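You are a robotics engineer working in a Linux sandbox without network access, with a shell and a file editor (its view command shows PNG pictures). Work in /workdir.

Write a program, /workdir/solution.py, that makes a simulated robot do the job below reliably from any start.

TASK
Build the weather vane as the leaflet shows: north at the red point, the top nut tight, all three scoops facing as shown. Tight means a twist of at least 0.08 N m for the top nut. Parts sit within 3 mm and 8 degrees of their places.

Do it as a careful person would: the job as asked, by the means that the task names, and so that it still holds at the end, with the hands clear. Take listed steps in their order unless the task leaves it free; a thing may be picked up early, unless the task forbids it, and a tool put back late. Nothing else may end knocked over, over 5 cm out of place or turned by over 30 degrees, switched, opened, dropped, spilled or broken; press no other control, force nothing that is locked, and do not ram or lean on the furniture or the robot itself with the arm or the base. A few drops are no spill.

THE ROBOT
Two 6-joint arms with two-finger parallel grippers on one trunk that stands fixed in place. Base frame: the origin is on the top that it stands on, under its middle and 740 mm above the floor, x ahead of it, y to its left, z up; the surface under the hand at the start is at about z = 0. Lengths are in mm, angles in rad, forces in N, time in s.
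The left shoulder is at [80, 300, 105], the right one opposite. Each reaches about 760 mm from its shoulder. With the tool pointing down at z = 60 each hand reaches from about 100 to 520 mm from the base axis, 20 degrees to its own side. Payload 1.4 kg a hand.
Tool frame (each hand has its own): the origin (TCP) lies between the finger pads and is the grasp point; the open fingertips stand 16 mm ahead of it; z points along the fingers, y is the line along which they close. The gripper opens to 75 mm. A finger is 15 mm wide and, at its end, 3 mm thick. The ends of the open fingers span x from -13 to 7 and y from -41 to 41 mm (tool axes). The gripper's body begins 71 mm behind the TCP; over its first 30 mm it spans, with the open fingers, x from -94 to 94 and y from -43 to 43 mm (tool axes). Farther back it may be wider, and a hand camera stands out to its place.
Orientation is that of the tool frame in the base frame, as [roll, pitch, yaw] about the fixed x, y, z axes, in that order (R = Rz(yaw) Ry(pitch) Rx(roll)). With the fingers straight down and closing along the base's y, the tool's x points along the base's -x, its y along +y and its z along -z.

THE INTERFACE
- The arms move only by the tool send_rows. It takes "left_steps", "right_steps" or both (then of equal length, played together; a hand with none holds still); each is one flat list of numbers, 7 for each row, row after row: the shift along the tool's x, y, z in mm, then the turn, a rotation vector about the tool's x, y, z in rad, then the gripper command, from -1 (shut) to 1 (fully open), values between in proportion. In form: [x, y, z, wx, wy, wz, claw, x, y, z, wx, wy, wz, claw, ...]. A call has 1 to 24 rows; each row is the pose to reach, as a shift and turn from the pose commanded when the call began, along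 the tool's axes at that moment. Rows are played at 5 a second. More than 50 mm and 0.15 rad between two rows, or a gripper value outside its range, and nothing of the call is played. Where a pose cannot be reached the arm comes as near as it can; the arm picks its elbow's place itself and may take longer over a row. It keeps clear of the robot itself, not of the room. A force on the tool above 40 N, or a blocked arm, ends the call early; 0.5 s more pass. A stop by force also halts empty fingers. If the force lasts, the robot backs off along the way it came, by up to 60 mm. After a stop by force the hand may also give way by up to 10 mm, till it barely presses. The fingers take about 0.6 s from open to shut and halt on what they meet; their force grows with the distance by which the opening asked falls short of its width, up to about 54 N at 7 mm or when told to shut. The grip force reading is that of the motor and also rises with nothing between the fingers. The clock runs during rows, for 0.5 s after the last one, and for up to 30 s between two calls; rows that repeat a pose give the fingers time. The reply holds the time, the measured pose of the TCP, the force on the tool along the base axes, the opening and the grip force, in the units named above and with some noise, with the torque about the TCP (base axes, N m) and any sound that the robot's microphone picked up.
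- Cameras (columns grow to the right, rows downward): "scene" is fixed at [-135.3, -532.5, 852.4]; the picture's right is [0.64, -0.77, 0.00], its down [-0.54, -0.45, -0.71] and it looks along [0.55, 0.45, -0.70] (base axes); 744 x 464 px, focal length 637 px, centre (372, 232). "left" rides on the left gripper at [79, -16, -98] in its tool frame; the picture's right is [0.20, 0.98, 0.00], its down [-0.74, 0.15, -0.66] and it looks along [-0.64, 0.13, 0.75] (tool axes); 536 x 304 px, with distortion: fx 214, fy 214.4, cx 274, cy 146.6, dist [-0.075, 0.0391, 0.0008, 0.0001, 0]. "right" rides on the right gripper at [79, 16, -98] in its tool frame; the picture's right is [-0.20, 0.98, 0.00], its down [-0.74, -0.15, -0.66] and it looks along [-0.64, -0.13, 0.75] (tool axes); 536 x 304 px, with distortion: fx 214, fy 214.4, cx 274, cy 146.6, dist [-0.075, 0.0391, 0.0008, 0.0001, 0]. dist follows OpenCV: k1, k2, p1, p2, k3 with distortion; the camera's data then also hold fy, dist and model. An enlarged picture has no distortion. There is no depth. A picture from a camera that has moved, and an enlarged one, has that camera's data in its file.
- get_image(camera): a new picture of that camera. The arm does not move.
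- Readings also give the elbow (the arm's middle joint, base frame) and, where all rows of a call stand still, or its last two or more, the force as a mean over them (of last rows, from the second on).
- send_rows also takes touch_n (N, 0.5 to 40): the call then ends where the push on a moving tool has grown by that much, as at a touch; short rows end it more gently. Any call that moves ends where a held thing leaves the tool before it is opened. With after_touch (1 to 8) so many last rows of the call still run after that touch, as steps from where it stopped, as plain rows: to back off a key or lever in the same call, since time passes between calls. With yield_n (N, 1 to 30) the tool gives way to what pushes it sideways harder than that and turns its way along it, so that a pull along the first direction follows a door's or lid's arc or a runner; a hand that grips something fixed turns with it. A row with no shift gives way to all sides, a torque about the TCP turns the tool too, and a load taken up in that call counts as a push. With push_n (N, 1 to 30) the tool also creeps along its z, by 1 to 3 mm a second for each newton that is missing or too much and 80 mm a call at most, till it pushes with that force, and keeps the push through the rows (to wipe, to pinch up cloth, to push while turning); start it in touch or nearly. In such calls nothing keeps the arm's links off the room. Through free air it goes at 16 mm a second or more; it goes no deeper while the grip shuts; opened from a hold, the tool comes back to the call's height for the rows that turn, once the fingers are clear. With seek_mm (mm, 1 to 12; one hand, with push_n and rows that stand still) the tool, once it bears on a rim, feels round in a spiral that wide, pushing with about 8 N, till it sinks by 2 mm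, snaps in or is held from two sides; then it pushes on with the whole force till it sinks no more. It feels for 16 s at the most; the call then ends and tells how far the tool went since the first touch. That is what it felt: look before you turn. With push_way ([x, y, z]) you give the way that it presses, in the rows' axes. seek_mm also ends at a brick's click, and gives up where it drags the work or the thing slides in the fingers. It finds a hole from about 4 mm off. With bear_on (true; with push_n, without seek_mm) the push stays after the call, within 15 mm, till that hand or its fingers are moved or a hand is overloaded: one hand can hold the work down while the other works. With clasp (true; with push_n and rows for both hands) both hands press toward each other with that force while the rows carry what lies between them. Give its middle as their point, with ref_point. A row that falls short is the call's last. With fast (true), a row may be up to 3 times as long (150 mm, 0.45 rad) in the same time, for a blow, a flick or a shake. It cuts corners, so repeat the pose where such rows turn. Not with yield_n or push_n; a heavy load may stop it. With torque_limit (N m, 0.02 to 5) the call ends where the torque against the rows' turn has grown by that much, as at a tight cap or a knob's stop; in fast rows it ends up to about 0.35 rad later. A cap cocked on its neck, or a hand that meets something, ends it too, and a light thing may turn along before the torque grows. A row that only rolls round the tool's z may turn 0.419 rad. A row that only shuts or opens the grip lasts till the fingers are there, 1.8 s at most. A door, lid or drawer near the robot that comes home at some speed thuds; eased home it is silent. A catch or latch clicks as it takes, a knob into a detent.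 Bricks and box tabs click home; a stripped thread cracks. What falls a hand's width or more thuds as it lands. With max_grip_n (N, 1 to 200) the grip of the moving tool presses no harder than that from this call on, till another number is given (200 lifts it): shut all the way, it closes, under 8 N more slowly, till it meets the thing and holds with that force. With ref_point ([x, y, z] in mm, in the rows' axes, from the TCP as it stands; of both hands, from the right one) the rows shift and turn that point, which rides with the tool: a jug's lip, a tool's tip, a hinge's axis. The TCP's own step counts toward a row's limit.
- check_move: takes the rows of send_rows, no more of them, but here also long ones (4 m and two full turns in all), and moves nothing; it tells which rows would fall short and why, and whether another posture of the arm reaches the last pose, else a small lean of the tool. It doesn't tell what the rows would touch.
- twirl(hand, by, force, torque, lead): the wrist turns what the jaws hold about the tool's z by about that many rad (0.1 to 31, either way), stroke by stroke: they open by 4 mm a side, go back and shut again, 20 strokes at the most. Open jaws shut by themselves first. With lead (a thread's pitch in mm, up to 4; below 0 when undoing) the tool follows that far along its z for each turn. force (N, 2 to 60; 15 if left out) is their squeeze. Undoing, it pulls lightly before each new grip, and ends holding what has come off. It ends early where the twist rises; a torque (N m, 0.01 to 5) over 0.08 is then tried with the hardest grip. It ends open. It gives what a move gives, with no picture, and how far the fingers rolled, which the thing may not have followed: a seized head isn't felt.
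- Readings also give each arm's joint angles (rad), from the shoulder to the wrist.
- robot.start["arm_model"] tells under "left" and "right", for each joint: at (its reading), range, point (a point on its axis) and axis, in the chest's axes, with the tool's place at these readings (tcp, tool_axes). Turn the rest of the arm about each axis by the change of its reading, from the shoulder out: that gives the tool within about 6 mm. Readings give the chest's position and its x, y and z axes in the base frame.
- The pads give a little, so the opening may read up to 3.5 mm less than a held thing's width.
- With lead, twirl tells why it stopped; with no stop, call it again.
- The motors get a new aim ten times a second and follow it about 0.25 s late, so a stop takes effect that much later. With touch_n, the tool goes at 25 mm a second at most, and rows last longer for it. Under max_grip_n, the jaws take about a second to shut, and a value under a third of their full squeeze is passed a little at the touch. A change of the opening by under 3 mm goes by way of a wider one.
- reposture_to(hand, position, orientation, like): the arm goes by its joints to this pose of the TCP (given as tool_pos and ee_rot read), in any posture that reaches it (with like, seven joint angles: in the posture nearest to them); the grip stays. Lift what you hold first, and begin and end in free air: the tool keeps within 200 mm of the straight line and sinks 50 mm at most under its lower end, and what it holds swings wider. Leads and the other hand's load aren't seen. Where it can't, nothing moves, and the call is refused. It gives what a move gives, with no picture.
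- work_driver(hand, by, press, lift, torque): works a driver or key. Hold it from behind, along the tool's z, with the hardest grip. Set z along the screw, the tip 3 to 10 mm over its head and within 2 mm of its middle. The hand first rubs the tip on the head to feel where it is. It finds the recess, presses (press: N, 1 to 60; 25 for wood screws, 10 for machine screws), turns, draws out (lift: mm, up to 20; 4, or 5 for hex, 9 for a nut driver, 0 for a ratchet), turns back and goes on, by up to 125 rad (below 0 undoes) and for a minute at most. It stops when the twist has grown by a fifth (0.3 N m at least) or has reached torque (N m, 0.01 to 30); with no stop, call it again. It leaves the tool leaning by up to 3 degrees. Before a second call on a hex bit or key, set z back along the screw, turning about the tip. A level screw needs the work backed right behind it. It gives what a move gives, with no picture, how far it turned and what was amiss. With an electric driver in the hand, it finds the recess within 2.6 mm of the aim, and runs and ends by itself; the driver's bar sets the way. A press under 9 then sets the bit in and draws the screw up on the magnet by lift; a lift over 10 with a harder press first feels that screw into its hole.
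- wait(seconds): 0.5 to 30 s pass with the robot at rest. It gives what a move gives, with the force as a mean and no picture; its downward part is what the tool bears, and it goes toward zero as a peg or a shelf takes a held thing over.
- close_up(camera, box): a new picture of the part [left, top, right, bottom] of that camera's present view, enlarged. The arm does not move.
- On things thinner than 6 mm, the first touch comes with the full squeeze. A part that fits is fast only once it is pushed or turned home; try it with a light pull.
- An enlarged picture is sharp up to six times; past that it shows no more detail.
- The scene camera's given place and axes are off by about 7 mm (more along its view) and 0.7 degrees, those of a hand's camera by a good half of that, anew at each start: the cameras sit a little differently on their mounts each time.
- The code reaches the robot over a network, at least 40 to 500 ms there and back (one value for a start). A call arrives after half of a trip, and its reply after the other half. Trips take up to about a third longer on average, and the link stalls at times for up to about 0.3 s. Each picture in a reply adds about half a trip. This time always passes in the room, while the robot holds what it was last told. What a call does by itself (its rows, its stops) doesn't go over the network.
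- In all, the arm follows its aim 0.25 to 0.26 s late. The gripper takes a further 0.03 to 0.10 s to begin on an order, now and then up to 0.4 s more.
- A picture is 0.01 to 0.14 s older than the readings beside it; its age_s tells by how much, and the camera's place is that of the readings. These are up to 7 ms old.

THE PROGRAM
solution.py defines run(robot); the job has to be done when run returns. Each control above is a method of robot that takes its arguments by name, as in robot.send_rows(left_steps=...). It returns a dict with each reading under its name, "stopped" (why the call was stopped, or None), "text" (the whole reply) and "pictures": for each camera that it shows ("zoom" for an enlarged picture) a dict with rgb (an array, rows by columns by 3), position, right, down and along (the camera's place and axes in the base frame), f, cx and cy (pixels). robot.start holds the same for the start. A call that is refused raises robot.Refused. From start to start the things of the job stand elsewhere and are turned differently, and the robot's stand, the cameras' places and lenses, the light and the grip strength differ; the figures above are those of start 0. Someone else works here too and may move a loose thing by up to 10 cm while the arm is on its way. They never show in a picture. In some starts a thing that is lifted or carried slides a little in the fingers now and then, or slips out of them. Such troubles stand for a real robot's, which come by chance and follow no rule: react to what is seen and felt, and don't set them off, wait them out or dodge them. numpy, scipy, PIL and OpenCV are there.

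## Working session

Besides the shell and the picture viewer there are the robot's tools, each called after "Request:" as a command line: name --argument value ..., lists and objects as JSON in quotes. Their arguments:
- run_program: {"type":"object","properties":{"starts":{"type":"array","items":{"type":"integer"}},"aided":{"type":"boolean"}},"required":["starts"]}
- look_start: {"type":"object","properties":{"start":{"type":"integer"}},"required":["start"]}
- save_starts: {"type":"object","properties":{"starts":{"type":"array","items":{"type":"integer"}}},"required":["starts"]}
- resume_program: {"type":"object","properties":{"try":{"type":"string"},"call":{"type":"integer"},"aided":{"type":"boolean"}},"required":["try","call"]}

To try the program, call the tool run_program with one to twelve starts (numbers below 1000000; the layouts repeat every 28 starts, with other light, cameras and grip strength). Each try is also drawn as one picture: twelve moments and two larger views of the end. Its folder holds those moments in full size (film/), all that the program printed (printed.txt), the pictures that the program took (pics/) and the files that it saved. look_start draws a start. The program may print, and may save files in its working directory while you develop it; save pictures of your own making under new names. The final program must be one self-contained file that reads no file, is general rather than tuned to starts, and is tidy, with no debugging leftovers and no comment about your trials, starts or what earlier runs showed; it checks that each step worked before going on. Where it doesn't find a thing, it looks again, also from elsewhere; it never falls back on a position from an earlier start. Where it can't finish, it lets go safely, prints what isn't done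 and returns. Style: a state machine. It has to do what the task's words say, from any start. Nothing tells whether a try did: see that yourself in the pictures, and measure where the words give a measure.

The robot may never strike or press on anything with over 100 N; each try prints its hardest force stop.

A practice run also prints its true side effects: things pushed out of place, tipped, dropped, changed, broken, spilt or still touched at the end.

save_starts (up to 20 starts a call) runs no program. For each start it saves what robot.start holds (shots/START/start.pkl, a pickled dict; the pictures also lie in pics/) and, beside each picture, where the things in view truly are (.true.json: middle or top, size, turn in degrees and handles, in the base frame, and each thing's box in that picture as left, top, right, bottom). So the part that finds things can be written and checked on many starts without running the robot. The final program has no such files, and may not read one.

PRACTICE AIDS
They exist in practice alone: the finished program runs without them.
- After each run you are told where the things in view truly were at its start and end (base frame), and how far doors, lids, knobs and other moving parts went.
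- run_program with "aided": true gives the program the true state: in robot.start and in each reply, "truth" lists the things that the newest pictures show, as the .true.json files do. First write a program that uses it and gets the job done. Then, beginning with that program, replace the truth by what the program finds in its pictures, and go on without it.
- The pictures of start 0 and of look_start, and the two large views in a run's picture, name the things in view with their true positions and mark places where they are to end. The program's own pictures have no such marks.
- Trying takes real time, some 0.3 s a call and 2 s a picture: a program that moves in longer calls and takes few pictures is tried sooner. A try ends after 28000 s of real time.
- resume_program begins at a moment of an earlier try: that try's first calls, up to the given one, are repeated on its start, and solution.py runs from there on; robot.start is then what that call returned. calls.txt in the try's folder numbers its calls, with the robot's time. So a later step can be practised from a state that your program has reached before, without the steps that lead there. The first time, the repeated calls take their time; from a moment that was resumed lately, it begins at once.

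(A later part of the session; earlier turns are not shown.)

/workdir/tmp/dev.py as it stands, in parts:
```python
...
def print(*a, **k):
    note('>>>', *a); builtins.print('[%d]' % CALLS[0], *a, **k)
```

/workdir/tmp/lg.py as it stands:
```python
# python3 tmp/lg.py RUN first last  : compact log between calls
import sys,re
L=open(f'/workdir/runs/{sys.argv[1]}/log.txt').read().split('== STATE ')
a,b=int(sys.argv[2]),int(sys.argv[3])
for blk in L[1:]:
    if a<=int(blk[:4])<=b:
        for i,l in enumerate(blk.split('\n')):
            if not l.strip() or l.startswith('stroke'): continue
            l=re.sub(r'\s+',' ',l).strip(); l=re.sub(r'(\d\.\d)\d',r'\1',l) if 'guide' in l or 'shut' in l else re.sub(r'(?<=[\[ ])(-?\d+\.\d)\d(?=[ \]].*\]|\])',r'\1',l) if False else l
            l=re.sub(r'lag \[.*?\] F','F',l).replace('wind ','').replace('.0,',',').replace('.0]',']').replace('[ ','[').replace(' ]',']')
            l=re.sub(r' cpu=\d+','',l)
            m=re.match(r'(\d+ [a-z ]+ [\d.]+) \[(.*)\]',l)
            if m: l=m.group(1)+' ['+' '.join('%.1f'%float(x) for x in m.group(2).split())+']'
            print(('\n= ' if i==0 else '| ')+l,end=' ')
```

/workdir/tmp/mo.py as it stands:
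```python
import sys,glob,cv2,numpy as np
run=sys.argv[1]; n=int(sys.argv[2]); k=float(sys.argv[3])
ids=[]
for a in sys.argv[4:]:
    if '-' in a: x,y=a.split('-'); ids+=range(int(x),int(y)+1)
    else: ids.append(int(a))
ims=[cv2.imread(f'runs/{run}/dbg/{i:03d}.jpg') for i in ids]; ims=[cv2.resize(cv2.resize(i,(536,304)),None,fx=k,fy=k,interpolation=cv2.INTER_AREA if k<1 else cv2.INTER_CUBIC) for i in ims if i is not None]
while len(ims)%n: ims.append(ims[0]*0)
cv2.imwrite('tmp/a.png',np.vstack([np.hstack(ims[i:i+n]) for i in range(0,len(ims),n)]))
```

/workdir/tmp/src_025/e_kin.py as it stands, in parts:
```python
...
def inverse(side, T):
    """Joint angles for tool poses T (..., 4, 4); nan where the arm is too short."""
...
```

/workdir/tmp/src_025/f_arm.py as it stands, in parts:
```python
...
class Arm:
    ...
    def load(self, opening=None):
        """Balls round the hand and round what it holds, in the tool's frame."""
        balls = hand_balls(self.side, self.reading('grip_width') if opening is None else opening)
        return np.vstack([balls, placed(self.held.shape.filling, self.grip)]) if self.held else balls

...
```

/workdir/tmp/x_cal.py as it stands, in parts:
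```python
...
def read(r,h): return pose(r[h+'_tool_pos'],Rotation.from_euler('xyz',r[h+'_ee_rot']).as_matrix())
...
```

Request:
run_program --starts '[112,119,124,113,115,116,117,121,122,123,125,126]' --aided true

```text
start 112: the program did not end by itself; ended at 1969 s after 800 calls; force stops 0; side effects: none; picture: runs/025_start112/film.png
truly, at the start (base frame, mm): north sign middle [465.0, 250.0, 38.0], turned -90.0 degrees; east sign middle [465.0, 390.0, 38.0], turned -90.0 degrees; south sign middle [465.0, 180.0, 38.0], turned -90.0 degrees; west sign middle [465.0, 320.0, 38.0], turned -90.0 degrees; mast sleeve middle [369.0, 196.0, 44.0], turned -12.0 degrees; wind arrow middle [186.0, 103.0, 34.0], turned 103.0 degrees; three-armed wheel middle [553.0, -355.0, 18.0], turned 7.0 degrees; wind scoop middle [317.0, -227.0, 19.0], turned 78.0 degrees; wind scoop middle [361.0, -262.0, 19.0], turned 117.0 degrees; wind scoop middle [402.0, -390.0, 19.0], turned 91.0 degrees; top nut middle [210.0, -149.0, 22.0], turned -34.0 degrees; tennis ball middle [357.0, 515.0, 33.0], turned 96.0 degrees; weather vane leaflet middle [661.0, 218.0, 133.0], turned -88.0 degrees; grey play board middle [360.0, 0.0, 16.0], turned -90.0 degrees; compass base middle [320.0, 0.0, 90.0], turned -90.0 degrees
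truly, at the end (base frame, mm): north sign middle [382.0, 0.0, 51.0], turned -89.0 degrees; east sign middle [320.0, -62.0, 51.0], turned 180.0 degrees; south sign middle [258.0, 0.0, 51.0], turned -89.0 degrees; west sign middle [320.0, 62.0, 51.0], turned -180.0 degrees; mast sleeve middle [320.0, 1.0, 61.0], turned -35.0 degrees; wind arrow middle [320.0, 1.0, 116.0], turned 80.0 degrees; three-armed wheel middle [328.0, 13.0, 148.0], turned 58.0 degrees; wind scoop middle [317.0, -227.0, 19.0], turned 78.0 degrees; wind scoop middle [361.0, -262.0, 19.0], turned 117.0 degrees; wind scoop middle [402.0, -390.0, 19.0], turned 91.0 degrees; top nut middle [210.0, -149.0, 22.0], turned -34.0 degrees; tennis ball middle [357.0, 515.0, 33.0], turned 96.0 degrees; weather vane leaflet middle [661.0, 218.0, 133.0], turned -88.0 degrees
 in run
    state = state()
  File "solution.py", line 2635, in locate
    survey(room, [thing], fallen, thing.last)
  File "solution.py", line 1692, in survey
    view = search_picture(room, arm, fallen)
  File "solution.py", line 1668, in search_picture
    leads = coloured_leads(room, view, kind) if kind in HUES else plain_leads(room, view, kind, fallen)
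  File "solution.py", line 1557, in plain_leads
    found += slide(shape, starts, view, 52, 1, 2.0, True, allowed)
  File "solution.py", line 587, in slide
    trace = Trace(shape, T, view, None, 130, level)
  File "solution.py", line 451, in __init__
    keep = view.sees(apply(T, shape.points[index])) | whole
  File "solution.py", line 418, in sees
    seen[seen] = ~shape.hides(apply(back, self.eye), apply(back, points[seen]), margin)
Traceback (most recent call last):
  File "solution.py", line 2984, in run
    return _inner_run(robot)
  File "solution.py", line 2964, in run
    builder.run(builder.calibrate)
    ~~~~~~~~~~~^^^^^^^^^^^^^^^^^^^
  File "solution.py", line 2582, in run
    state = state()
  File "solution.py", line 2635, in locate
    survey(room, [thing], fallen, thing.last)
    ~~~~~~^^^^^^^^^^^^^^^^^^^^^^^^^^^^^^^^^^^
  File "solution.py", line 1692, in survey
    view = search_picture(room, arm, fallen)
  File "solution.py", line 1668, in search_picture
    leads = coloured_leads(room, view, kind) if kind in HUES else plain_leads(room, view, kind, fallen)
                                                                  ~~~~~~~~~~~^^^^^^^^^^^^^^^^^^^^^^^^^^
  File "solution.py", line 1557, in plain_leads
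    found += slide(shape, starts, view, 52, 1, 2.0, True, allowed)
             ~~~~~^^^^^^^^^^^^^^^^^^^^^^^^^^^^^^^^^^^^^^^^^^^^^^^^
  File "solution.py", line 587, in slide
    trace = Trace(shape, T, view, None, 130, level)
  File "solution.py", line 451, in __init__
    keep = view.sees(apply(T, shape.points[index])) | whole
           ~~~~~~~~~^^^^^^^^^^^^^^^^^^^^^^^^^^^^^^^
  File "solution.py", line 418, in sees
    seen[seen] = ~shape.hides(apply(back, self.eye), apply(back, points[seen]), margin)
                                                     ~~~~~^^^^^^^^^^^^^^^^^^^^
  File "solution.py", line 41, in apply
    def apply(T, points):
    
KeyboardInterrupt

start 119: the program ran to its end; ended at 1452 s after 575 calls; force stops 0; side effects: none; picture: runs/025_start119/film.png
truly, at the start (base frame, mm): north sign middle [415.0, 400.0, 38.0], turned -90.0 degrees; east sign middle [415.0, 540.0, 38.0], turned -90.0 degrees; south sign middle [415.0, 330.0, 38.0], turned -90.0 degrees; west sign middle [415.0, 470.0, 38.0], turned -90.0 degrees; mast sleeve middle [321.0, 313.0, 44.0], turned 110.0 degrees; wind arrow middle [229.0, 430.0, 34.0], turned 61.0 degrees; three-armed wheel middle [484.0, -7.0, 21.0], turned -106.0 degrees; wind scoop middle [271.0, -51.0, 19.0], turned 8.0 degrees; wind scoop middle [438.0, -139.0, 25.0], turned 131.0 degrees; wind scoop middle [500.0, -156.0, 29.0], turned -88.0 degrees; top nut middle [150.0, -113.0, 22.0], turned -46.0 degrees; tennis ball middle [301.0, 674.0, 33.0], turned 110.0 degrees; compass base middle [270.0, 150.0, 90.0], turned -90.0 degrees; grey play board middle [310.0, 150.0, 16.0], turned -90.0 degrees; weather vane leaflet middle [608.0, 371.0, 133.0], turned -88.0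 degrees
truly, at the end (base frame, mm): north sign middle [332.0, 150.0, 51.0], turned 91.0 degrees; east sign middle [270.0, 88.0, 51.0], turned 180.0 degrees; south sign middle [208.0, 150.0, 51.0], turned 89.0 degrees; west sign middle [270.0, 212.0, 51.0], turned 180.0 degrees; mast sleeve middle [270.0, 150.0, 60.0], turned 39.0 degrees; wind arrow middle [271.0, 149.0, 115.0], turned -34.0 degrees; three-armed wheel middle [254.0, 148.0, 148.0], turned -173.0 degrees; wind scoop middle [203.0, 145.0, 171.0], turned -173.0 degrees; wind scoop middle [298.0, 210.0, 171.0], turned 67.0 degrees; wind scoop middle [307.0, 95.0, 171.0], turned -52.0 degrees; top nut middle [270.0, 150.0, 170.0], turned 3.0 degrees; tennis ball middle [301.0, 674.0, 33.0], turned 110.0 degrees; weather vane leaflet middle [608.0, 371.0, 133.0], turned -88.0 degrees; compass base middle [270.0, 150.0, 90.0], turned -90.0 degrees; grey play board middle [310.0, 150.0, 16.0], turned -90.0 degrees
[575] The weather vane is built.

start 124: the program ran to its end; ended at 1410 s after 605 calls; force stops 0; side effects: none; picture: runs/025_start124/film.png
truly, at the start (base frame, mm): north sign middle [465.0, 250.0, 38.0], turned -90.0 degrees; east sign middle [465.0, 390.0, 38.0], turned -90.0 degrees; south sign middle [465.0, 180.0, 38.0], turned -90.0 degrees; west sign middle [465.0, 320.0, 38.0], turned -90.0 degrees; mast sleeve middle [515.0, 266.0, 44.0], turned 13.0 degrees; wind arrow middle [329.0, 371.0, 34.0], turned -179.0 degrees; three-armed wheel middle [299.0, -335.0, 21.0], turned 46.0 degrees; wind scoop middle [565.0, -68.0, 9.0], turned 76.0 degrees; wind scoop middle [556.0, -260.0, 29.0], turned 140.0 degrees; wind scoop middle [488.0, -340.0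, 25.0], turned 75.0 degrees; top nut middle [332.0, -172.0, 22.0], turned -14.0 degrees; tennis ball middle [366.0, 521.0, 33.0], turned 94.0 degrees; weather vane leaflet middle [651.0, 190.0, 133.0], turned -91.0 degrees; grey play board middle [360.0, 0.0, 16.0], turned -90.0 degrees; compass base middle [320.0, 0.0, 90.0], turned -90.0 degrees
truly, at the end (base frame, mm): north sign middle [382.0, 0.0, 51.0], turned -89.0 degrees; east sign middle [320.0, -62.0, 51.0], turned -180.0 degrees; south sign middle [258.0, 0.0, 51.0], turned -90.0 degrees; west sign middle [320.0, 62.0, 51.0], turned 180.0 degrees; mast sleeve middle [320.0, 0.0, 60.0], turned -38.0 degrees; wind arrow middle [319.0, 1.0, 115.0], turned 106.0 degrees; three-armed wheel middle [322.0, -15.0, 148.0], turned -84.0 degrees; wind scoop middle [261.0, 30.0, 171.0], turned 156.0 degrees; wind scoop middle [376.0, 35.0, 171.0], turned 37.0 degrees; wind scoop middle [324.0, -66.0, 171.0], turned -83.0 degrees; tennis ball middle [366.0, 521.0, 33.0], turned 94.0 degrees; weather vane leaflet middle [651.0, 190.0, 133.0], turned -91.0 degrees
[277] Setback: the wheel does not go in.
[323] Setback: the nut does not go in.
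[605] The weather vane is built.

start 113: the program ran to its end; ended at 1747 s after 819 calls; force stops 0; side effects: none; picture: runs/025_start113/film.png
truly, at the start (base frame, mm): north sign middle [465.0, 200.0, 38.0], turned -90.0 degrees; east sign middle [465.0, 340.0, 38.0], turned -90.0 degrees; south sign middle [465.0, 130.0, 38.0], turned -90.0 degrees; west sign middle [465.0, 270.0, 38.0], turned -90.0 degrees; mast sleeve middle [384.0, -163.0, 44.0], turned 46.0 degrees; wind arrow middle [521.0, 237.0, 34.0], turned -104.0 degrees; three-armed wheel middle [299.0, -310.0, 21.0], turned -91.0 degrees; wind scoop middle [564.0, -245.0, 29.0], turned 151.0 degrees; wind scoop middle [493.0, -339.0, 24.0], turned 140.0 degrees; wind scoop middle [538.0, -469.0, 29.0], turned -118.0 degrees; top nut middle [433.0, -135.0, 22.0], turned 153.0 degrees; tennis ball middle [365.0, 475.0, 33.0], turned 88.0 degrees; grey play board middle [360.0, -50.0, 16.0], turned -90.0 degrees; compass base middle [320.0, -50.0, 90.0], turned -90.0 degrees; weather vane leaflet middle [660.0, 150.0, 133.0], turned -90.0 degrees
truly, at the end (base frame, mm): north sign middle [348.0, -48.0, 51.0], turned -72.0 degrees; east sign middle [309.0, -127.0, 51.0], turned -162.0 degrees; south sign middle [231.0, -88.0, 51.0], turned -72.0 degrees; west sign middle [270.0, -9.0, 51.0], turned 18.0 degrees; mast sleeve middle [289.0, -68.0, 61.0], turned 55.0 degrees; wind arrow middle [289.0, -67.0, 116.0], turned 178.0 degrees; three-armed wheel middle [305.0, -68.0, 148.0], turned -2.0 degrees; wind scoop middle [564.0, -245.0, 29.0], turned 151.0 degrees; wind scoop middle [493.0, -339.0, 24.0], turned 142.0 degrees; wind scoop middle [538.0, -469.0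, 29.0], turned -118.0 degrees; tennis ball middle [365.0, 475.0, 33.0], turned 88.0 degrees; compass base middle [290.0, -68.0, 90.0], turned -72.0 degrees
[315] Setback: the nut does not go in.
[328] Setback: the right arm was held up (out of reach).
[335] Setback: the right arm was held up (it touches something).
[339] Setback: the right arm was held up (it touches something).
[343] Setback: the right arm was held up (stopped in row 4 (right hand): the held thing left the tool; the commanded pose is now the measured one).
[343] Setback: the right arm cannot reach that far.
[419] Setback: the nut is not found.
[478] Setback: the nut is not found.
[544] Setback: the nut is not found.
[611] Setback: the nut is not found.
[679] Setback: the nut is not found.
[748] Setback: the nut is not found.
[817] Setback: the nut is not found.
[819] Not done: nut, scoop, scoop, scoop, tightening the nut.

start 115: the program ran to its end; ended at 1230 s after 572 calls; force stops 0; side effects: none; picture: runs/025_start115/film.png
truly, at the start (base frame, mm): north sign middle [465.0, 300.0, 38.0], turned -90.0 degrees; east sign middle [465.0, 440.0, 38.0], turned -90.0 degrees; south sign middle [465.0, 230.0, 38.0], turned -90.0 degrees; west sign middle [465.0, 370.0, 38.0], turned -90.0 degrees; mast sleeve middle [225.0, 206.0, 44.0], turned -64.0 degrees; wind arrow middle [429.0, 407.0, 34.0], turned -98.0 degrees; three-armed wheel middle [295.0, -293.0, 21.0], turned -86.0 degrees; wind scoop middle [539.0, -108.0, 29.0], turned -97.0 degrees; wind scoop middle [515.0, -263.0, 19.0], turned -107.0 degrees; wind scoop middle [560.0, -332.0, 29.0], turned -85.0 degrees; top nut middle [451.0, 53.0, 22.0], turned 173.0 degrees; tennis ball middle [337.0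, 576.0, 33.0], turned 86.0 degrees; grey play board middle [360.0, 50.0, 16.0], turned -90.0 degrees; compass base middle [320.0, 50.0, 90.0], turned -90.0 degrees
truly, at the end (base frame, mm): north sign middle [381.0, 50.0, 51.0], turned 91.0 degrees; east sign middle [319.0, -12.0, 51.0], turned 179.0 degrees; south sign middle [257.0, 51.0, 51.0], turned -90.0 degrees; west sign middle [320.0, 112.0, 51.0], turned 179.0 degrees; mast sleeve middle [319.0, 50.0, 60.0], turned -89.0 degrees; wind arrow middle [319.0, 51.0, 115.0], turned 141.0 degrees; three-armed wheel middle [306.0, 43.0, 148.0], turned -150.0 degrees; wind scoop middle [375.0, 15.0, 171.0], turned -31.0 degrees; wind scoop middle [321.0, 116.0, 171.0], turned 90.0 degrees; wind scoop middle [260.0, 21.0, 171.0], turned -150.0 degrees; top nut middle [319.0, 50.0, 170.0], turned -62.0 degrees; weather vane leaflet middle [655.0, 244.0, 133.0], turned -88.0 degrees
[85] Setback: the south does not go in.
[496] Setback: the scoop does not go in.
[572] The weather vane is built.

start 116: the program ran to its end; ended at 1123 s after 547 calls; force stops 0; side effects: none; picture: runs/025_start116/film.png
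truly, at the start (base frame, mm): north sign middle [465.0, 400.0, 38.0], turned -90.0 degrees; east sign middle [465.0, 540.0, 38.0], turned -90.0 degrees; south sign middle [465.0, 330.0, 38.0], turned -90.0 degrees; west sign middle [465.0, 470.0, 38.0], turned -90.0 degrees; mast sleeve middle [358.0, 262.0, 44.0], turned 7.0 degrees; wind arrow middle [316.0, 489.0, 34.0], turned -112.0 degrees; three-armed wheel middle [354.0, -168.0, 21.0], turned -152.0 degrees; wind scoop middle [564.0, -73.0, 29.0], turned -43.0 degrees; wind scoop middle [520.0, -152.0, 19.0], turned -168.0 degrees; wind scoop middle [459.0, -290.0, 19.0], turned -22.0 degrees; top nut middle [323.0, -42.0, 22.0], turned -88.0 degrees; tennis ball middle [371.0, 675.0, 33.0], turned 69.0 degrees; compass base middle [320.0, 150.0, 90.0], turned -90.0 degrees; grey play board middle [360.0, 150.0, 16.0], turned -90.0 degrees
truly, at the end (base frame, mm): north sign middle [381.0, 150.0, 51.0], turned 91.0 degrees; east sign middle [319.0, 88.0, 51.0], turned -179.0 degrees; south sign middle [258.0, 150.0, 51.0], turned 90.0 degrees; west sign middle [320.0, 212.0, 51.0], turned 180.0 degrees; mast sleeve middle [320.0, 150.0, 60.0], turned -19.0 degrees; wind arrow middle [319.0, 150.0, 115.0], turned 176.0 degrees; three-armed wheel middle [305.0, 156.0, 148.0], turned 157.0 degrees; wind scoop middle [325.0, 85.0, 171.0], turned -84.0 degrees; wind scoop middle [374.0, 188.0, 171.0], turned 37.0 degrees; wind scoop middle [260.0, 179.0, 171.0], turned 157.0 degrees; top nut middle [320.0, 150.0, 170.0], turned -71.0 degrees; tennis ball middle [371.0, 675.0, 33.0], turned 69.0 degrees; compass base middle [320.0, 150.0, 90.0], turned -90.0 degrees; grey play board middle [360.0, 150.0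, 16.0], turned -90.0 degrees; weather vane leaflet middle [665.0, 271.0, 133.0], turned -90.0 degrees
[93] Setback: the north is not where it was.
[547] The weather vane is built.

start 117: the program ran to its end; ended at 1085 s after 553 calls; force stops 0; side effects: none; picture: runs/025_start117/film.png
truly, at the start (base frame, mm): north sign middle [465.0, 200.0, 38.0], turned -90.0 degrees; east sign middle [465.0, 340.0, 38.0], turned -90.0 degrees; south sign middle [465.0, 130.0, 38.0], turned -90.0 degrees; west sign middle [465.0, 270.0, 38.0], turned -90.0 degrees; mast sleeve middle [330.0, -203.0, 44.0], turned -95.0 degrees; wind arrow middle [287.0, 271.0, 34.0], turned 38.0 degrees; three-armed wheel middle [327.0, -319.0, 21.0], turned -105.0 degrees; wind scoop middle [561.0, -158.0, 29.0], turned 158.0 degrees; wind scoop middle [513.0, -282.0, 19.0], turned 70.0 degrees; wind scoop middle [538.0, -353.0, 29.0], turned -128.0 degrees; top nut middle [240.0, -198.0, 22.0], turned 103.0 degrees; tennis ball middle [363.0, 473.0, 33.0], turned 95.0 degrees; grey play board middle [360.0, -50.0, 16.0], turned -90.0 degrees; compass base middle [320.0, -50.0, 90.0], turned -90.0 degrees; weather vane leaflet middle [649.0, 140.0, 133.0], turned -90.0 degrees
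truly, at the end (base frame, mm): north sign middle [382.0, -50.0, 51.0], turned -90.0 degrees; east sign middle [320.0, -112.0, 51.0], turned 179.0 degrees; south sign middle [258.0, -50.0, 51.0], turned -90.0 degrees; west sign middle [320.0, 12.0, 51.0], turned 0.0 degrees; mast sleeve middle [320.0, -49.0, 60.0], turned -93.0 degrees; wind arrow middle [321.0, -50.0, 115.0], turned 25.0 degrees; three-armed wheel middle [320.0, -65.0, 148.0], turned -91.0 degrees; wind scoop middle [265.0, -13.0, 171.0], turned 149.0 degrees; wind scoop middle [379.0, -20.0, 171.0], turned 29.0 degrees; wind scoop middle [316.0, -116.0, 171.0], turned -92.0 degrees; top nut middle [320.0, -50.0, 170.0], turned 105.0 degrees; tennis ball middle [363.0, 473.0, 33.0], turned 95.0 degrees
[553] The weather vane is built.

start 121: the program ran to its end; ended at 1666 s after 715 calls; force stops 0; side effects: none; picture: runs/025_start121/film.png
truly, at the start (base frame, mm): north sign middle [465.0, 300.0, 38.0], turned -90.0 degrees; east sign middle [465.0, 440.0, 38.0], turned -90.0 degrees; south sign middle [465.0, 230.0, 38.0], turned -90.0 degrees; west sign middle [465.0, 370.0, 38.0], turned -90.0 degrees; mast sleeve middle [434.0, 210.0, 44.0], turned 75.0 degrees; wind arrow middle [301.0, 390.0, 34.0], turned -83.0 degrees; three-armed wheel middle [303.0, -218.0, 21.0], turned 111.0 degrees; wind scoop middle [347.0, -105.0, 19.0], turned 138.0 degrees; wind scoop middle [536.0, -172.0, 17.0], turned -22.0 degrees; wind scoop middle [500.0, -352.0, 19.0], turned 100.0 degrees; top nut middle [199.0, -76.0, 22.0], turned 178.0 degrees; weather vane leaflet middle [662.0, 257.0, 133.0], turned -90.0 degrees; grey play board middle [360.0, 50.0, 16.0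], turned -90.0 degrees; compass base middle [320.0, 50.0, 90.0], turned -90.0 degrees; tennis ball middle [347.0, 567.0, 33.0], turned 80.0 degrees
truly, at the end (base frame, mm): north sign middle [381.0, 50.0, 51.0], turned -90.0 degrees; east sign middle [319.0, -12.0, 51.0], turned -180.0 degrees; south sign middle [257.0, 50.0, 51.0], turned -89.0 degrees; west sign middle [320.0, 112.0, 51.0], turned -180.0 degrees; mast sleeve middle [319.0, 50.0, 60.0], turned 49.0 degrees; wind arrow middle [319.0, 51.0, 115.0], turned 134.0 degrees; three-armed wheel middle [334.0, 56.0, 148.0], turned 23.0 degrees; wind scoop middle [269.0, 92.0, 171.0], turned 143.0 degrees; wind scoop middle [309.0, -16.0, 171.0], turned -97.0 degrees; wind scoop middle [382.0, 73.0, 171.0], turned 23.0 degrees; top nut middle [319.0, 50.0, 170.0], turned -154.0 degrees; tennis ball middle [347.0, 567.0, 33.0], turned 80.0 degrees; weather vane leaflet middle [662.0, 257.0, 133.0], turned -90.0 degrees; compass base middle [319.0, 50.0, 90.0], turned -90.0 degrees
[532] Setback: the scoop does not go in.
[600] Setback: the scoop is not seen at its place.
[715] The weather vane is built.

start 122: the program ran to its end; ended at 1634 s after 667 calls; force stops 0; side effects: none; picture: runs/025_start122/film.png
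truly, at the start (base frame, mm): north sign middle [465.0, 300.0, 38.0], turned -90.0 degrees; east sign middle [465.0, 440.0, 38.0], turned -90.0 degrees; south sign middle [465.0, 230.0, 38.0], turned -90.0 degrees; west sign middle [465.0, 370.0, 38.0], turned -90.0 degrees; mast sleeve middle [484.0, 25.0, 44.0], turned -119.0 degrees; wind arrow middle [527.0, 511.0, 23.0], turned -173.0 degrees; three-armed wheel middle [509.0, -407.0, 21.0], turned -78.0 degrees; wind scoop middle [515.0, -102.0, 19.0], turned 65.0 degrees; wind scoop middle [391.0, -206.0, 19.0], turned 166.0 degrees; wind scoop middle [553.0, -289.0, 29.0], turned -153.0 degrees; tennis ball middle [357.0, 564.0, 33.0], turned 84.0 degrees; grey play board middle [360.0, 50.0, 16.0], turned -90.0 degrees; compass base middle [320.0, 50.0, 90.0], turned -90.0 degrees
truly, at the end (base frame, mm): north sign middle [381.0, 50.0, 51.0], turned 90.0 degrees; east sign middle [319.0, -12.0, 51.0], turned 180.0 degrees; south sign middle [258.0, 50.0, 51.0], turned -90.0 degrees; west sign middle [320.0, 112.0, 51.0], turned 180.0 degrees; mast sleeve middle [320.0, 50.0, 60.0], turned -124.0 degrees; wind arrow middle [319.0, 51.0, 115.0], turned 110.0 degrees; three-armed wheel middle [305.0, 50.0, 148.0], turned -179.0 degrees; wind scoop middle [355.0, 107.0, 171.0], turned 62.0 degrees; wind scoop middle [352.0, -8.0, 171.0], turned -59.0 degrees; wind scoop middle [254.0, 52.0, 171.0], turned -179.0 degrees; top nut middle [320.0, 50.0, 170.0], turned 96.0 degrees; tennis ball middle [357.0, 564.0, 33.0], turned 84.0 degrees; compass base middle [320.0, 50.0, 90.0], turned -90.0 degrees
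[88] Setback: the south does not go in.
[208] Setback: the east does not sit right.
[590] Setback: the scoop is not seen at its place.
[667] The weather vane is built.

start 123: the program ran to its end; ended at 1184 s after 575 calls; force stops 0; side effects: none; picture: runs/025_start123/film.png
truly, at the start (base frame, mm): north sign middle [465.0, 250.0, 38.0], turned -90.0 degrees; east sign middle [465.0, 390.0, 38.0], turned -90.0 degrees; south sign middle [465.0, 180.0, 38.0], turned -90.0 degrees; west sign middle [465.0, 320.0, 38.0], turned -90.0 degrees; mast sleeve middle [211.0, 48.0, 44.0], turned -115.0 degrees; wind arrow middle [313.0, 326.0, 34.0], turned 0.0 degrees; three-armed wheel middle [263.0, -328.0, 21.0], turned 65.0 degrees; wind scoop middle [459.0, -74.0, 19.0], turned -158.0 degrees; wind scoop middle [345.0, -224.0, 19.0], turned 174.0 degrees; wind scoop middle [497.0, -319.0, 19.0], turned 143.0 degrees; top nut middle [168.0, -141.0, 11.0], turned -61.0 degrees; tennis ball middle [370.0, 506.0, 33.0], turned 87.0 degrees; weather vane leaflet middle [658.0, 185.0, 133.0], turned -88.0 degrees; grey play board middle [360.0, 0.0, 16.0], turned -90.0 degrees; compass base middle [320.0, 0.0, 90.0], turned -90.0 degrees
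truly, at the end (base frame, mm): east sign middle [320.0, -62.0, 51.0], turned 179.0 degrees; south sign middle [258.0, 0.0, 51.0], turned -89.0 degrees; west sign middle [320.0, 62.0, 51.0], turned -180.0 degrees; mast sleeve middle [320.0, 0.0, 60.0], turned -107.0 degrees; wind arrow middle [320.0, -1.0, 115.0], turned -41.0 degrees; three-armed wheel middle [322.0, 15.0, 148.0], turned 80.0 degrees; wind scoop middle [368.0, -44.0, 171.0], turned -41.0 degrees; wind scoop middle [257.0, -20.0, 171.0], turned -161.0 degrees; top nut middle [320.0, 0.0, 170.0], turned -16.0 degrees; tennis ball middle [370.0, 506.0, 33.0], turned 87.0 degrees
[453] Setback: the scoop does not go in.
[575] The weather vane is built.

start 125: the program ran to its end; ended at 1236 s after 561 calls; force stops 0; side effects: none; picture: runs/025_start125/film.png
truly, at the start (base frame, mm): north sign middle [465.0, 300.0, 38.0], turned -90.0 degrees; east sign middle [465.0, 440.0, 38.0], turned -90.0 degrees; south sign middle [465.0, 230.0, 38.0], turned -90.0 degrees; west sign middle [465.0, 370.0, 38.0], turned -90.0 degrees; mast sleeve middle [376.0, -69.0, 44.0], turned 89.0 degrees; wind arrow middle [522.0, 450.0, 34.0], turned 78.0 degrees; three-armed wheel middle [366.0, -202.0, 21.0], turned 16.0 degrees; wind scoop middle [539.0, -141.0, 29.0], turned -70.0 degrees; wind scoop middle [529.0, -317.0, 19.0], turned 176.0 degrees; wind scoop middle [369.0, -367.0, 19.0], turned 145.0 degrees; top nut middle [257.0, -163.0, 22.0], turned 98.0 degrees; tennis ball middle [336.0, 565.0, 33.0], turned 101.0 degrees; grey play board middle [360.0, 50.0, 16.0], turned -90.0 degrees; compass base middle [320.0, 50.0, 90.0], turned -90.0 degrees; weather vane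 leaflet middle [664.0, 275.0, 133.0], turned -90.0 degrees
truly, at the end (base frame, mm): north sign middle [381.0, 50.0, 51.0], turned -89.0 degrees; east sign middle [319.0, -12.0, 51.0], turned -180.0 degrees; south sign middle [257.0, 50.0, 51.0], turned -89.0 degrees; west sign middle [319.0, 112.0, 51.0], turned -180.0 degrees; mast sleeve middle [319.0, 50.0, 60.0], turned 94.0 degrees; wind arrow middle [320.0, 50.0, 115.0], turned 2.0 degrees; three-armed wheel middle [308.0, 59.0, 148.0], turned 142.0 degrees; wind scoop middle [382.0, 71.0, 171.0], turned 21.0 degrees; wind scoop middle [269.0, 93.0, 171.0], turned 141.0 degrees; wind scoop middle [307.0, -15.0, 171.0], turned -98.0 degrees; top nut middle [319.0, 50.0, 170.0], turned 121.0 degrees; tennis ball middle [336.0, 565.0, 33.0], turned 101.0 degrees; weather vane leaflet middle [664.0, 275.0, 133.0], turned -90.0 degrees
[113] Setback: the north does not go in.
[262] Setback: the wheel is not where it was.
[325] Setback: the nut does not go in.
[561] The weather vane is built.

start 126: the program ran to its end; ended at 1417 s after 644 calls; force stops 0; side effects: none; picture: runs/025_start126/film.png
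truly, at the start (base frame, mm): north sign middle [415.0, 250.0, 38.0], turned -90.0 degrees; east sign middle [415.0, 390.0, 38.0], turned -90.0 degrees; south sign middle [415.0, 180.0, 38.0], turned -90.0 degrees; west sign middle [415.0, 320.0, 38.0], turned -90.0 degrees; wind arrow middle [257.0, 187.0, 34.0], turned -5.0 degrees; three-armed wheel middle [362.0, -458.0, 21.0], turned -122.0 degrees; wind scoop middle [326.0, -257.0, 19.0], turned 146.0 degrees; wind scoop middle [488.0, -320.0, 17.0], turned -142.0 degrees; wind scoop middle [494.0, -414.0, 11.0], turned 118.0 degrees; top nut middle [296.0, -199.0, 22.0], turned 18.0 degrees; weather vane leaflet middle [612.0, 206.0, 133.0], turned -88.0 degrees; tennis ball middle [312.0, 514.0, 33.0], turned 94.0 degrees; grey play board middle [310.0, 0.0, 16.0], turned -90.0 degrees; compass base middle [270.0, 0.0, 90.0], turned -90.0 degrees
truly, at the end (base frame, mm): north sign middle [332.0, 0.0, 51.0], turned -90.0 degrees; east sign middle [270.0, -62.0, 51.0], turned 180.0 degrees; south sign middle [208.0, 0.0, 51.0], turned -90.0 degrees; west sign middle [270.0, 62.0, 51.0], turned -180.0 degrees; mast sleeve middle [270.0, 0.0, 60.0], turned -16.0 degrees; wind arrow middle [271.0, -1.0, 115.0], turned -40.0 degrees; wind scoop middle [229.0, -52.0, 171.0], turned -125.0 degrees; tennis ball middle [312.0, 514.0, 33.0], turned 94.0 degrees; weather vane leaflet middle [612.0, 206.0, 133.0], turned -88.0 degrees
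[113] Setback: the south does not go in.
[531] Setback: the scoop does not go in.
[547] Setback: the scoop does not go in.
[644] The weather vane is built.
```

```bash
cd /workdir; cat runs/025_start112/printed.txt | grep -v "^  \|Traceback\|^ in" | cut -c1-130 | head -20; grep "== STATE" runs/025_start112/log.txt | awk '{print $3}' | tr '\n' ' ' | sed 's/_/ /g' | fold -w 4000 | cut -c1300-3000
```

```text
[81] Setback: the south does not go in.
[269] Setback: the fingers have missed the wheel.
[298] Setback: the right arm was held up (stopped in row 4 (right hand): the held thing left the tool; the commanded pose is now t
[302] Setback: the wheel has slipped out.
[385] Setback: the wheel is not found.
[474] Setback: the wheel is not found.
[559] Setback: the wheel is not found.
[648] Setback: the wheel is not found.
[742] Setback: the wheel is not found.
[800] WATCHDOG
KeyboardInterrupt
cover wheel 0742 choose wheel 0742 locate wheel 
```

```bash
cd /workdir; python3 tmp/lg.py 025_start113 296 345 | cut -c1-1500
```

```text
= 0304_carry_nut t=625 | truth 305 top nut [432, -135, 37] 153.0 1 | 126 held nut 0.73 [0.3 -0.4 -1.1 -0.4 0.3 -0.0] 
= 0306_fit_nut t=630 | truth 308 top nut [321, -49, 190] 148.0 0 | 127 anchor 0.41 [1.4 -0.2 2.2 0.0 0.1 0.0] | 128 anchor 0.60 [0.3 0.4 0.2 0.0 0.0 0.0] | 129 held nut 0.53 [-2.0 -1.8 0.5 -0.9 1.0 -0.1] | 130 held nut 0.53 [-2.0 -1.8 0.5 -0.9 1.0 -0.1] | truth 311 top nut [323, -48, 184] 148.0 1 | 131 anchor 0.32 [1.1 0.2 0.7 -0.0 0.0 -0.0] | 132 anchor 0.60 [0.2 0.9 0.1 0.0 0.0 0.0] | 133 held nut 0.52 [0.1 -0.5 0.0 -0.4 0.4 -0.0] | 134 held nut 0.52 [0.1 -0.5 0.0 -0.4 0.4 -0.0] | [313 t642] guide [13. -0.] h=11.5 F [2.5 1.8 1.9] w 24.9 17.7 [0.1 0.5 11.4 -0.3 0.5 -0.1] | [314 t645] guide [6.5 -2.5] h=10.1 F [-0.6 -0.7 3] w 24.9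 17.8 [-0.5 0.7 10.0 0.5 -0.5 -0] | [315 t651] guide [6.5 -2.5] h=10.0 F [0.7 0.9 4.8] w 24.9 17.1 [2.8 -0.3 10.0 0.1 -0.7 -0.2] | >>> Setback: the nut does not go in. 
= 0315_recover_nut t=651 
= 0316_carry_nut t=653 | truth 317 top nut [324, -48, 188] 148.0 1 | 135 held nut 0.73 [1.5 1.7 -0.4 -0.8 0.6 -0.0] 
= 0318_fit_nut t=654 | 136 anchor 0.72 [-0.7 -0.2 0.2 0.0 0.0 0.0] | 137 anchor 0.52 [0.4 0.3 0.3 0.0 0.1 0.0] | 138 held nut 0.64 [1.1 1.2 -1.2 0.2 -0.3 0.0] | 139 held nut 0.64 [1.1 1.2 -1.2 0.2 -0.3 0.0] | truth 323 top nut [320, -50, 186] 148.0 1 | 140 anchor 0.66 [-0.7 -0.4 0.0 0.0 0.0 0.0] | 141 anchor 0.60 [0.6 0.4 0.2 0.0 0.0 0.0] | 142 held nut 0.62 [-0.1 -0.3 0.2 -0.2 -0.1 -0.0] | 143 held nut 0.62 [-0.1 -0.3 0.2 -0.2 -0.1 -0.0] | [325 t664] guide [13. -0.] h=12.4 F [1.8 1.8 2.4] w 24.9 17.7 [-0.9 -0.9 12.4 -0.5 0.2 -0] | [326 t665] guide [13. -0.] h=12.9 F [-1.2 -1.0 -2] w 24.9 17.4 [-0.4 -0.7 12.9 -0.4 0.1 -0] | [327 t668] guide [6.5 -2.5] h=4.9 F [0.2 0.2 2.2] w 24.9 17.4 [-0.5 -0.6 4.8 -0.7 0.4 -0] | [328 t670] guide [4.5 -2.5] h=5.0 F [1.7 1.9 6.4] w 24.9 18.0 [-0.8 -0.3 4.9 -0.1 0.4 -49.4] | >>> Setback: the right arm was held up (out of reach). 
= 0328_recover_nut t=670 | truth 332 top nut [320, -50, 176] 99.0 0 | base shift 0.55 [-3.37 -0.36 0. 0. 0. 0.04] 
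= 0332_carry_nut t=677 | 144 held nut 0.61 [-0.1 0.2 0.2 0.8 -1.4 0.0] | >>> Setback: the right arm was held up (it touches something). 
= 0335_recover_nut t=684 
= 0336_carry_nut t=686 | truth 337 north sign [349, -48, 51] -72.0 0 | truth 337 east sign [309, -127, 51] -162.0 0 | truth 337 south sign [231, -87, 51] -72.0 0 | truth 337 west sign [270, -9, 51] 18.0 0 | truth 337 mast sleeve [289, -67, 61] 55.0 0 | truth 337 arrow [289, -67, 116] 179.0 0 | truth 337 three-armed wheel [305, -68, 148] -1.0 0 | truth 337 top nut [290, -68, 176] 148.0 0 | truth 337 compass base [290, -68, 90] -72.0 0 | 145 held nut 0.62 [0.2 0.7 -1.1 7.4 -6.6 -0.1] | >>> Setback: the right arm was held up (it touches something). 
= 0339_recover_nut t=691 
= 0340_carry_nut t=694 | 146 held nut 0.64 [2.4 2.5 -1.1 10.0 -8.9 -0.3] 
= 0341_put_down_nut t=694 | !! call 343 send_rows stopped in row 4 (right hand): the held thing left the tool; the commanded pose is now the measured one ['stopped in row 4 (right hand): the held thing left the tool; the commanded pose is now the measured one'] | >>> Setback: the right arm was held up (stopped in row 4 (right hand): the held thing left the tool; the commanded pose is now the measured one). 
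= 0343_recover_nut t=702 | >>> Setback: the right arm cannot reach that far. 
= 0343_recover_nut t=702 
= 0343_carry_nut t=702 | 147 held nut 0.34 [1.1 2.7 3.9 -25.8 22.1 -1.0] | 148 held nut 0.28 [4.7 5.3 7.8 -7.9 7.0 -0.3] 
= 0345_put_down_nut t=702 | [347 t711] guide [0 -1] h=0.8 F [-0.6 -0.2 0.5] w 0.1 0.0 [-2.2 -0.5 0.7 -0.3 0.2 0.1] | [348 t713] guide [0.7 -0.] h=-0.1 F [-0.9 0.4 -0.4] w 0.1 0.0 [-2.2 -1. -0.0 -0.4 0.3 0.1] 
```

```bash
cd /workdir; grep -n "\[328 " runs/025_start113/log.txt | cut -c1-700; python3 - <<'EOF'
exec(open('/workdir/tmp/lib.py').read())
L=pickle.load(open('/workdir/runs/025_start113/log.pkl','rb'))
for l in L[-5:-2]:
    print(l[0], inverse(l[1],l[2]), inverse(l[1],l[3]), l[4][('left' if l[1]>0 else 'right')+'_joint angles'])
EOF
python3 tmp/lg.py 025_start112 245 306 | cut -c1-1300
```

```text
339:  [328 t670] guide [ 4.59 -2.5 ] h=5.0 lag [0. 0. 0. 0. 0. 0.] F [1.7 1.9 6.4] w 24.9 18.0 [ -0.81  -0.3    4.98  -0.11   0.4  -49.44]  
guide [13. -0.] h=12.9 [ 0.74 -0.05  1.64  0.94  0.09  0.07] [ 0.75 -0.05  1.63  0.95  0.08  0.07] [0.745, -0.049, 0.0, 1.634, 0.949, 1.485, -0.068]
guide [ 6.5 -2.5] h=4.9 [ 0.75 -0.05  1.68  0.94  0.08  0.07] [ 0.75 -0.05  1.66  0.93  0.08  0.07] [0.749, -0.049, 0.0, 1.663, 0.929, 1.489, -0.068]
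guide [ 4.59 -2.5 ] h=5.0 [ 0.9   0.07  1.52  1.13 -0.42 -0.84] [ 0.9   0.07  1.52  1.13 -0.42 -0.84] [0.902, 0.066, 0.0, 1.522, 1.131, 1.988, 0.845]

= 0255_check_arrow t=511 | truth 256 arrow [320, 1, 116] 80.0 0 | 109 anchor 0.75 [-1.7 -1.9 -0.3 0.0 0.0 -0.0] | 110 check arrow 0.71 [0.6 -0.1 0.5 0.1 0.2 0.1] 
= 0256_choose_arrow t=511 
= 0256_locate_wheel t=511 | 111 lead wheel 0.72 [-17.0 -4.8 -8.0 0.5 8.4 7.3] 
= 0259_prepare_wheel t=518 | plan wheel right cost 0.6 lean 30 turn 0.0 plan 
= 0259_take_wheel t=518 | 112 look wheel 0.72 [1.0 1.9 0.3 -0.2 0.0 0.2] | [269 t536] shut F [-0.8 0.3 -0.1] w 6.9 38.0 | >>> Setback: the fingers have missed the wheel. 
= 0269_recover_wheel t=536 
= 0271_choose_wheel t=539 
= 0271_locate_wheel t=539 | truth 274 three-armed wheel [567, -371, 17] 8.0 7 | 113 lead wheel 0.73 [-3.1 -18.8 -9.8 0.6 7.0 8.0] 
= 0274_prepare_wheel t=542 | plan wheel right cost 1.1 lean 30 turn 0.0 plan 
= 0274_take_wheel t=542 | 114 look wheel 0.68 [-0.0 0.1 0.1 -0.3 0.2 -0.1] | [282 t555] shut F [-1.2 0.4 -0.1] w 22.8 20.4 
= 0283_carry_wheel t=557 | truth 284 three-armed wheel [569, -372, 37] 8.0 7 | 115 held wheel 0.61 [0.2 0.1 -0.0 0.1 -0.4 -0.1] 
= 0285_fit_wheel t=564 | truth 287 three-armed wheel [330, 13, 181] 56.0 0 | 116 anchor 0.51 [-0.7 -0.4 -0.9 0.0 -0.0 0.0] | 117 anchor 0.58 [0.0 -0.2 0.8 -0.1 0.0 -0.0] | 118 held wheel 0.52 [-0.1 -0.0 -10.3 1.1 -0.5 -4.0] | 119 held wheel 0.52 [-0.1 -0.0 -10.3 1.1 -0.5 -4.0] | truth 290 three-armed wheel [327, 14, 185] 60.0 1 | 120 anchor 0.48 [-0.6 -0.6 0.4 0.0 -0.0 0.0] | 121 anchor 0.57 [0.7 -0.6 0.3 -0.1 -0.0 -0.0] | 122 held wheel 0.57 [-0.6 0.4 -0.0 -0.8 0.6 0.2] | 123 held wheel 0.57 [-0.6 0.4 -0.0 -0.8 0.6 0.2] | [292 t578] guide [34. -0.] h=33.0 F [3.0 3.5 3.3] w 22.4 19.8 [-0.3 -1.1 33. -0.4 0.3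 -0.1] | [293 t579] guide [34. -0.] h=33.0 F [-1.6 -1.5 -2.7] w 22.4 19.4 [-0.4 -0.9 32.9 -0.4 0.3 -0.1] | [294 t580] guide [34. -0.] h=33.0 F [-0.5 -0.5 -1.2] w 22.4 19.3 [-0.4 -0.9 32.9 -0.4 0.3 -0.1] | [295 t581] guide [34. -0.] h=36.1 F [-2.7 -2.6 -3.3] w 22.4 20.4 [1.0 1.1 36.0 0. -0.1 -0.1] | [296 t584] guide [27. -0.8] h=25.9 F [1.4 1.9 1.5] w 22.4 19.7 [-0.6 -0.2 25.9 -0.7 0.5 -0] | [297 t587] guide [16. -1.] h=13.5 F [1.5 1.3 1.1] w 22.4 20.2 [-0.8 -0.1 13.5 -0.8 0.6 -0] | !! call 298 send_rows stopped in row 4 (right hand): the held thing left the tool; the commanded pose is now the measured one ['stopped in row 4 (right hand): the held thing left the tool; the comman
= 0298_recover_wheel t=588 | truth 301 three-armed wheel [328, 13, 148] 58.0 0 | base shift 0.63 [-1.64 -0.47 0. 0. 0. -0.11] 
= 0301_carry_wheel t=594 | >>> Setback: the wheel has slipped out. 
= 0302_recover_wheel t=594 
= 0302_choose_wheel t=594 
= 0302_locate_wheel t=594 | 124 survey | 125 lead wheel 0.18 [-24.4 -19.0 5.3 3.6 2.8 40.6] | 126 lead wheel 0.24 [-12.3 -3.9 -3.3 7.3 6.2 3.3] | 127 lead wheel 0.25 [31.4 15.5 -9.1 0.9 -0.8 81.8] | 128 survey | 129 lead wheel 0.17 [6.4 -2.6 -10.5 3.2 -2.2 75.5] | 130 survey | 131 survey | 132 lead wheel 0.17 [-6.0 -10.4 -7.8 -2.4 0.2 55.0] | 133 survey | 134 lead wheel 0.16 [2.8 -8.7 9.5 -4.7 1.5 104.2] | 135 lead wheel 0.16 [-6.1 -8.4 6.6 1.2 -2.3 78.6] | 136 survey | 137 lead wheel 0.19 [20.3 -7.3 -9.7 0.7 0.5 72.8] | 138 survey | 139 lead wheel 0.23 [8.3 -11.7 1.3 -0.8 -4.2 91.1] | 140 lead wheel 0.23 [3.5 17.9 5.4 5.4 3.7 90.4] | 141 survey | 142 survey | 143 survey | 144 lead wheel 0.15 [-5.7 -11.2 -8.9 -3.8 2.3 63.0] | 145 survey | 146 lead wheel 0.21 [-15.0 -17.5 5.9 3.6 -0.8 37.8] | 147 lead wheel 0.32 [8.2 -16.8 -9.7 2.8 -2.5 67.2] | 148 survey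 | 149 lead wheel 0.25 [-6.7 7.2 1.6 -1.6 1.2 73.7] | 150 survey | 151 survey | 152 lead wheel 0.26 [16.2 -23.9 1.0 13.0 -0.1 97.8] | 153 lead wheel 0.27 [12.3 -21.4 4.8 12.0 -3.8 104.3] | 154 survey | 155 lead wheel 0.19 [-3.0 -20.8 7.1 -2.8 1.1 54.3] | 156 survey | 157 survey | 158 survey | 159 lead wheel 0.20 [-27.6 -32.4 -9.7 0.3 -0.2 22.8] | 160 survey | 161 lead wheel 0.21 [-17.1 19.2 -9.9 -0.1 -0.0 36.1] | 162 lead wheel 0.
```

```bash
cd /workdir; python3 tmp/lg.py 025_start124 266 276 | cut -c1-1300; python3 tmp/lg.py 025_start124 314 322 | cut -c1-1300; python3 tmp/lg.py 025_start125 315 324 | cut -c1-1300; python3 tmp/mo.py 025_start113 3 1 131 132 133 134 140 142
```

```text
= 0314_fit_nut t=705 | truth 316 top nut [320, -1, 193] 9.0 0 | 127 anchor 0.77 [-1.5 -1.2 0.0 -0.0 -0.0 -0.0] | 128 anchor 0.35 [-0.3 -0.5 -0.8 0.1 0.0 0.0] | 129 held nut 0.54 [-0.1 0.9 0.2 -2.7 2.1 0.0] | 130 held nut 0.54 [-0.1 0.9 0.2 -2.7 2.1 0.0] | truth 319 top nut [319, 0, 183] 9.0 3 | 131 anchor 0.57 [0.1 -1.0 -0.6 -0.1 -0.0 0.0] | 132 anchor 0.56 [0.3 0.6 -0.1 0.0 -0.0 -0.0] | 133 held nut 0.55 [-0.8 -1.8 -0.4 -0.3 0.2 -0.0] | 134 held nut 0.55 [-0.8 -1.8 -0.4 -0.3 0.2 -0.0] | [321 t719] guide [13. -0.] h=11.3 F [1.8 2.3 2.3] w 25.0 18.2 [0.0 0.1 11.2 -0.1 0.1 0.1] | [322 t722] guide [6.5 -2.5] h=9.5 F [-0.2 0.0 3.9] w 25.0 17.7 [-0.5 -0.2 9.4 0.2 -0.1 0.2] | [323 t727] guide [6.5 -2.5] h=9.5 F [1.4 1.2 5.2] w 25.0 17.5 [-0.6 0.1 9.5 0.3 -0.3 0] | >>> Setback: the nut does not go in. 
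```

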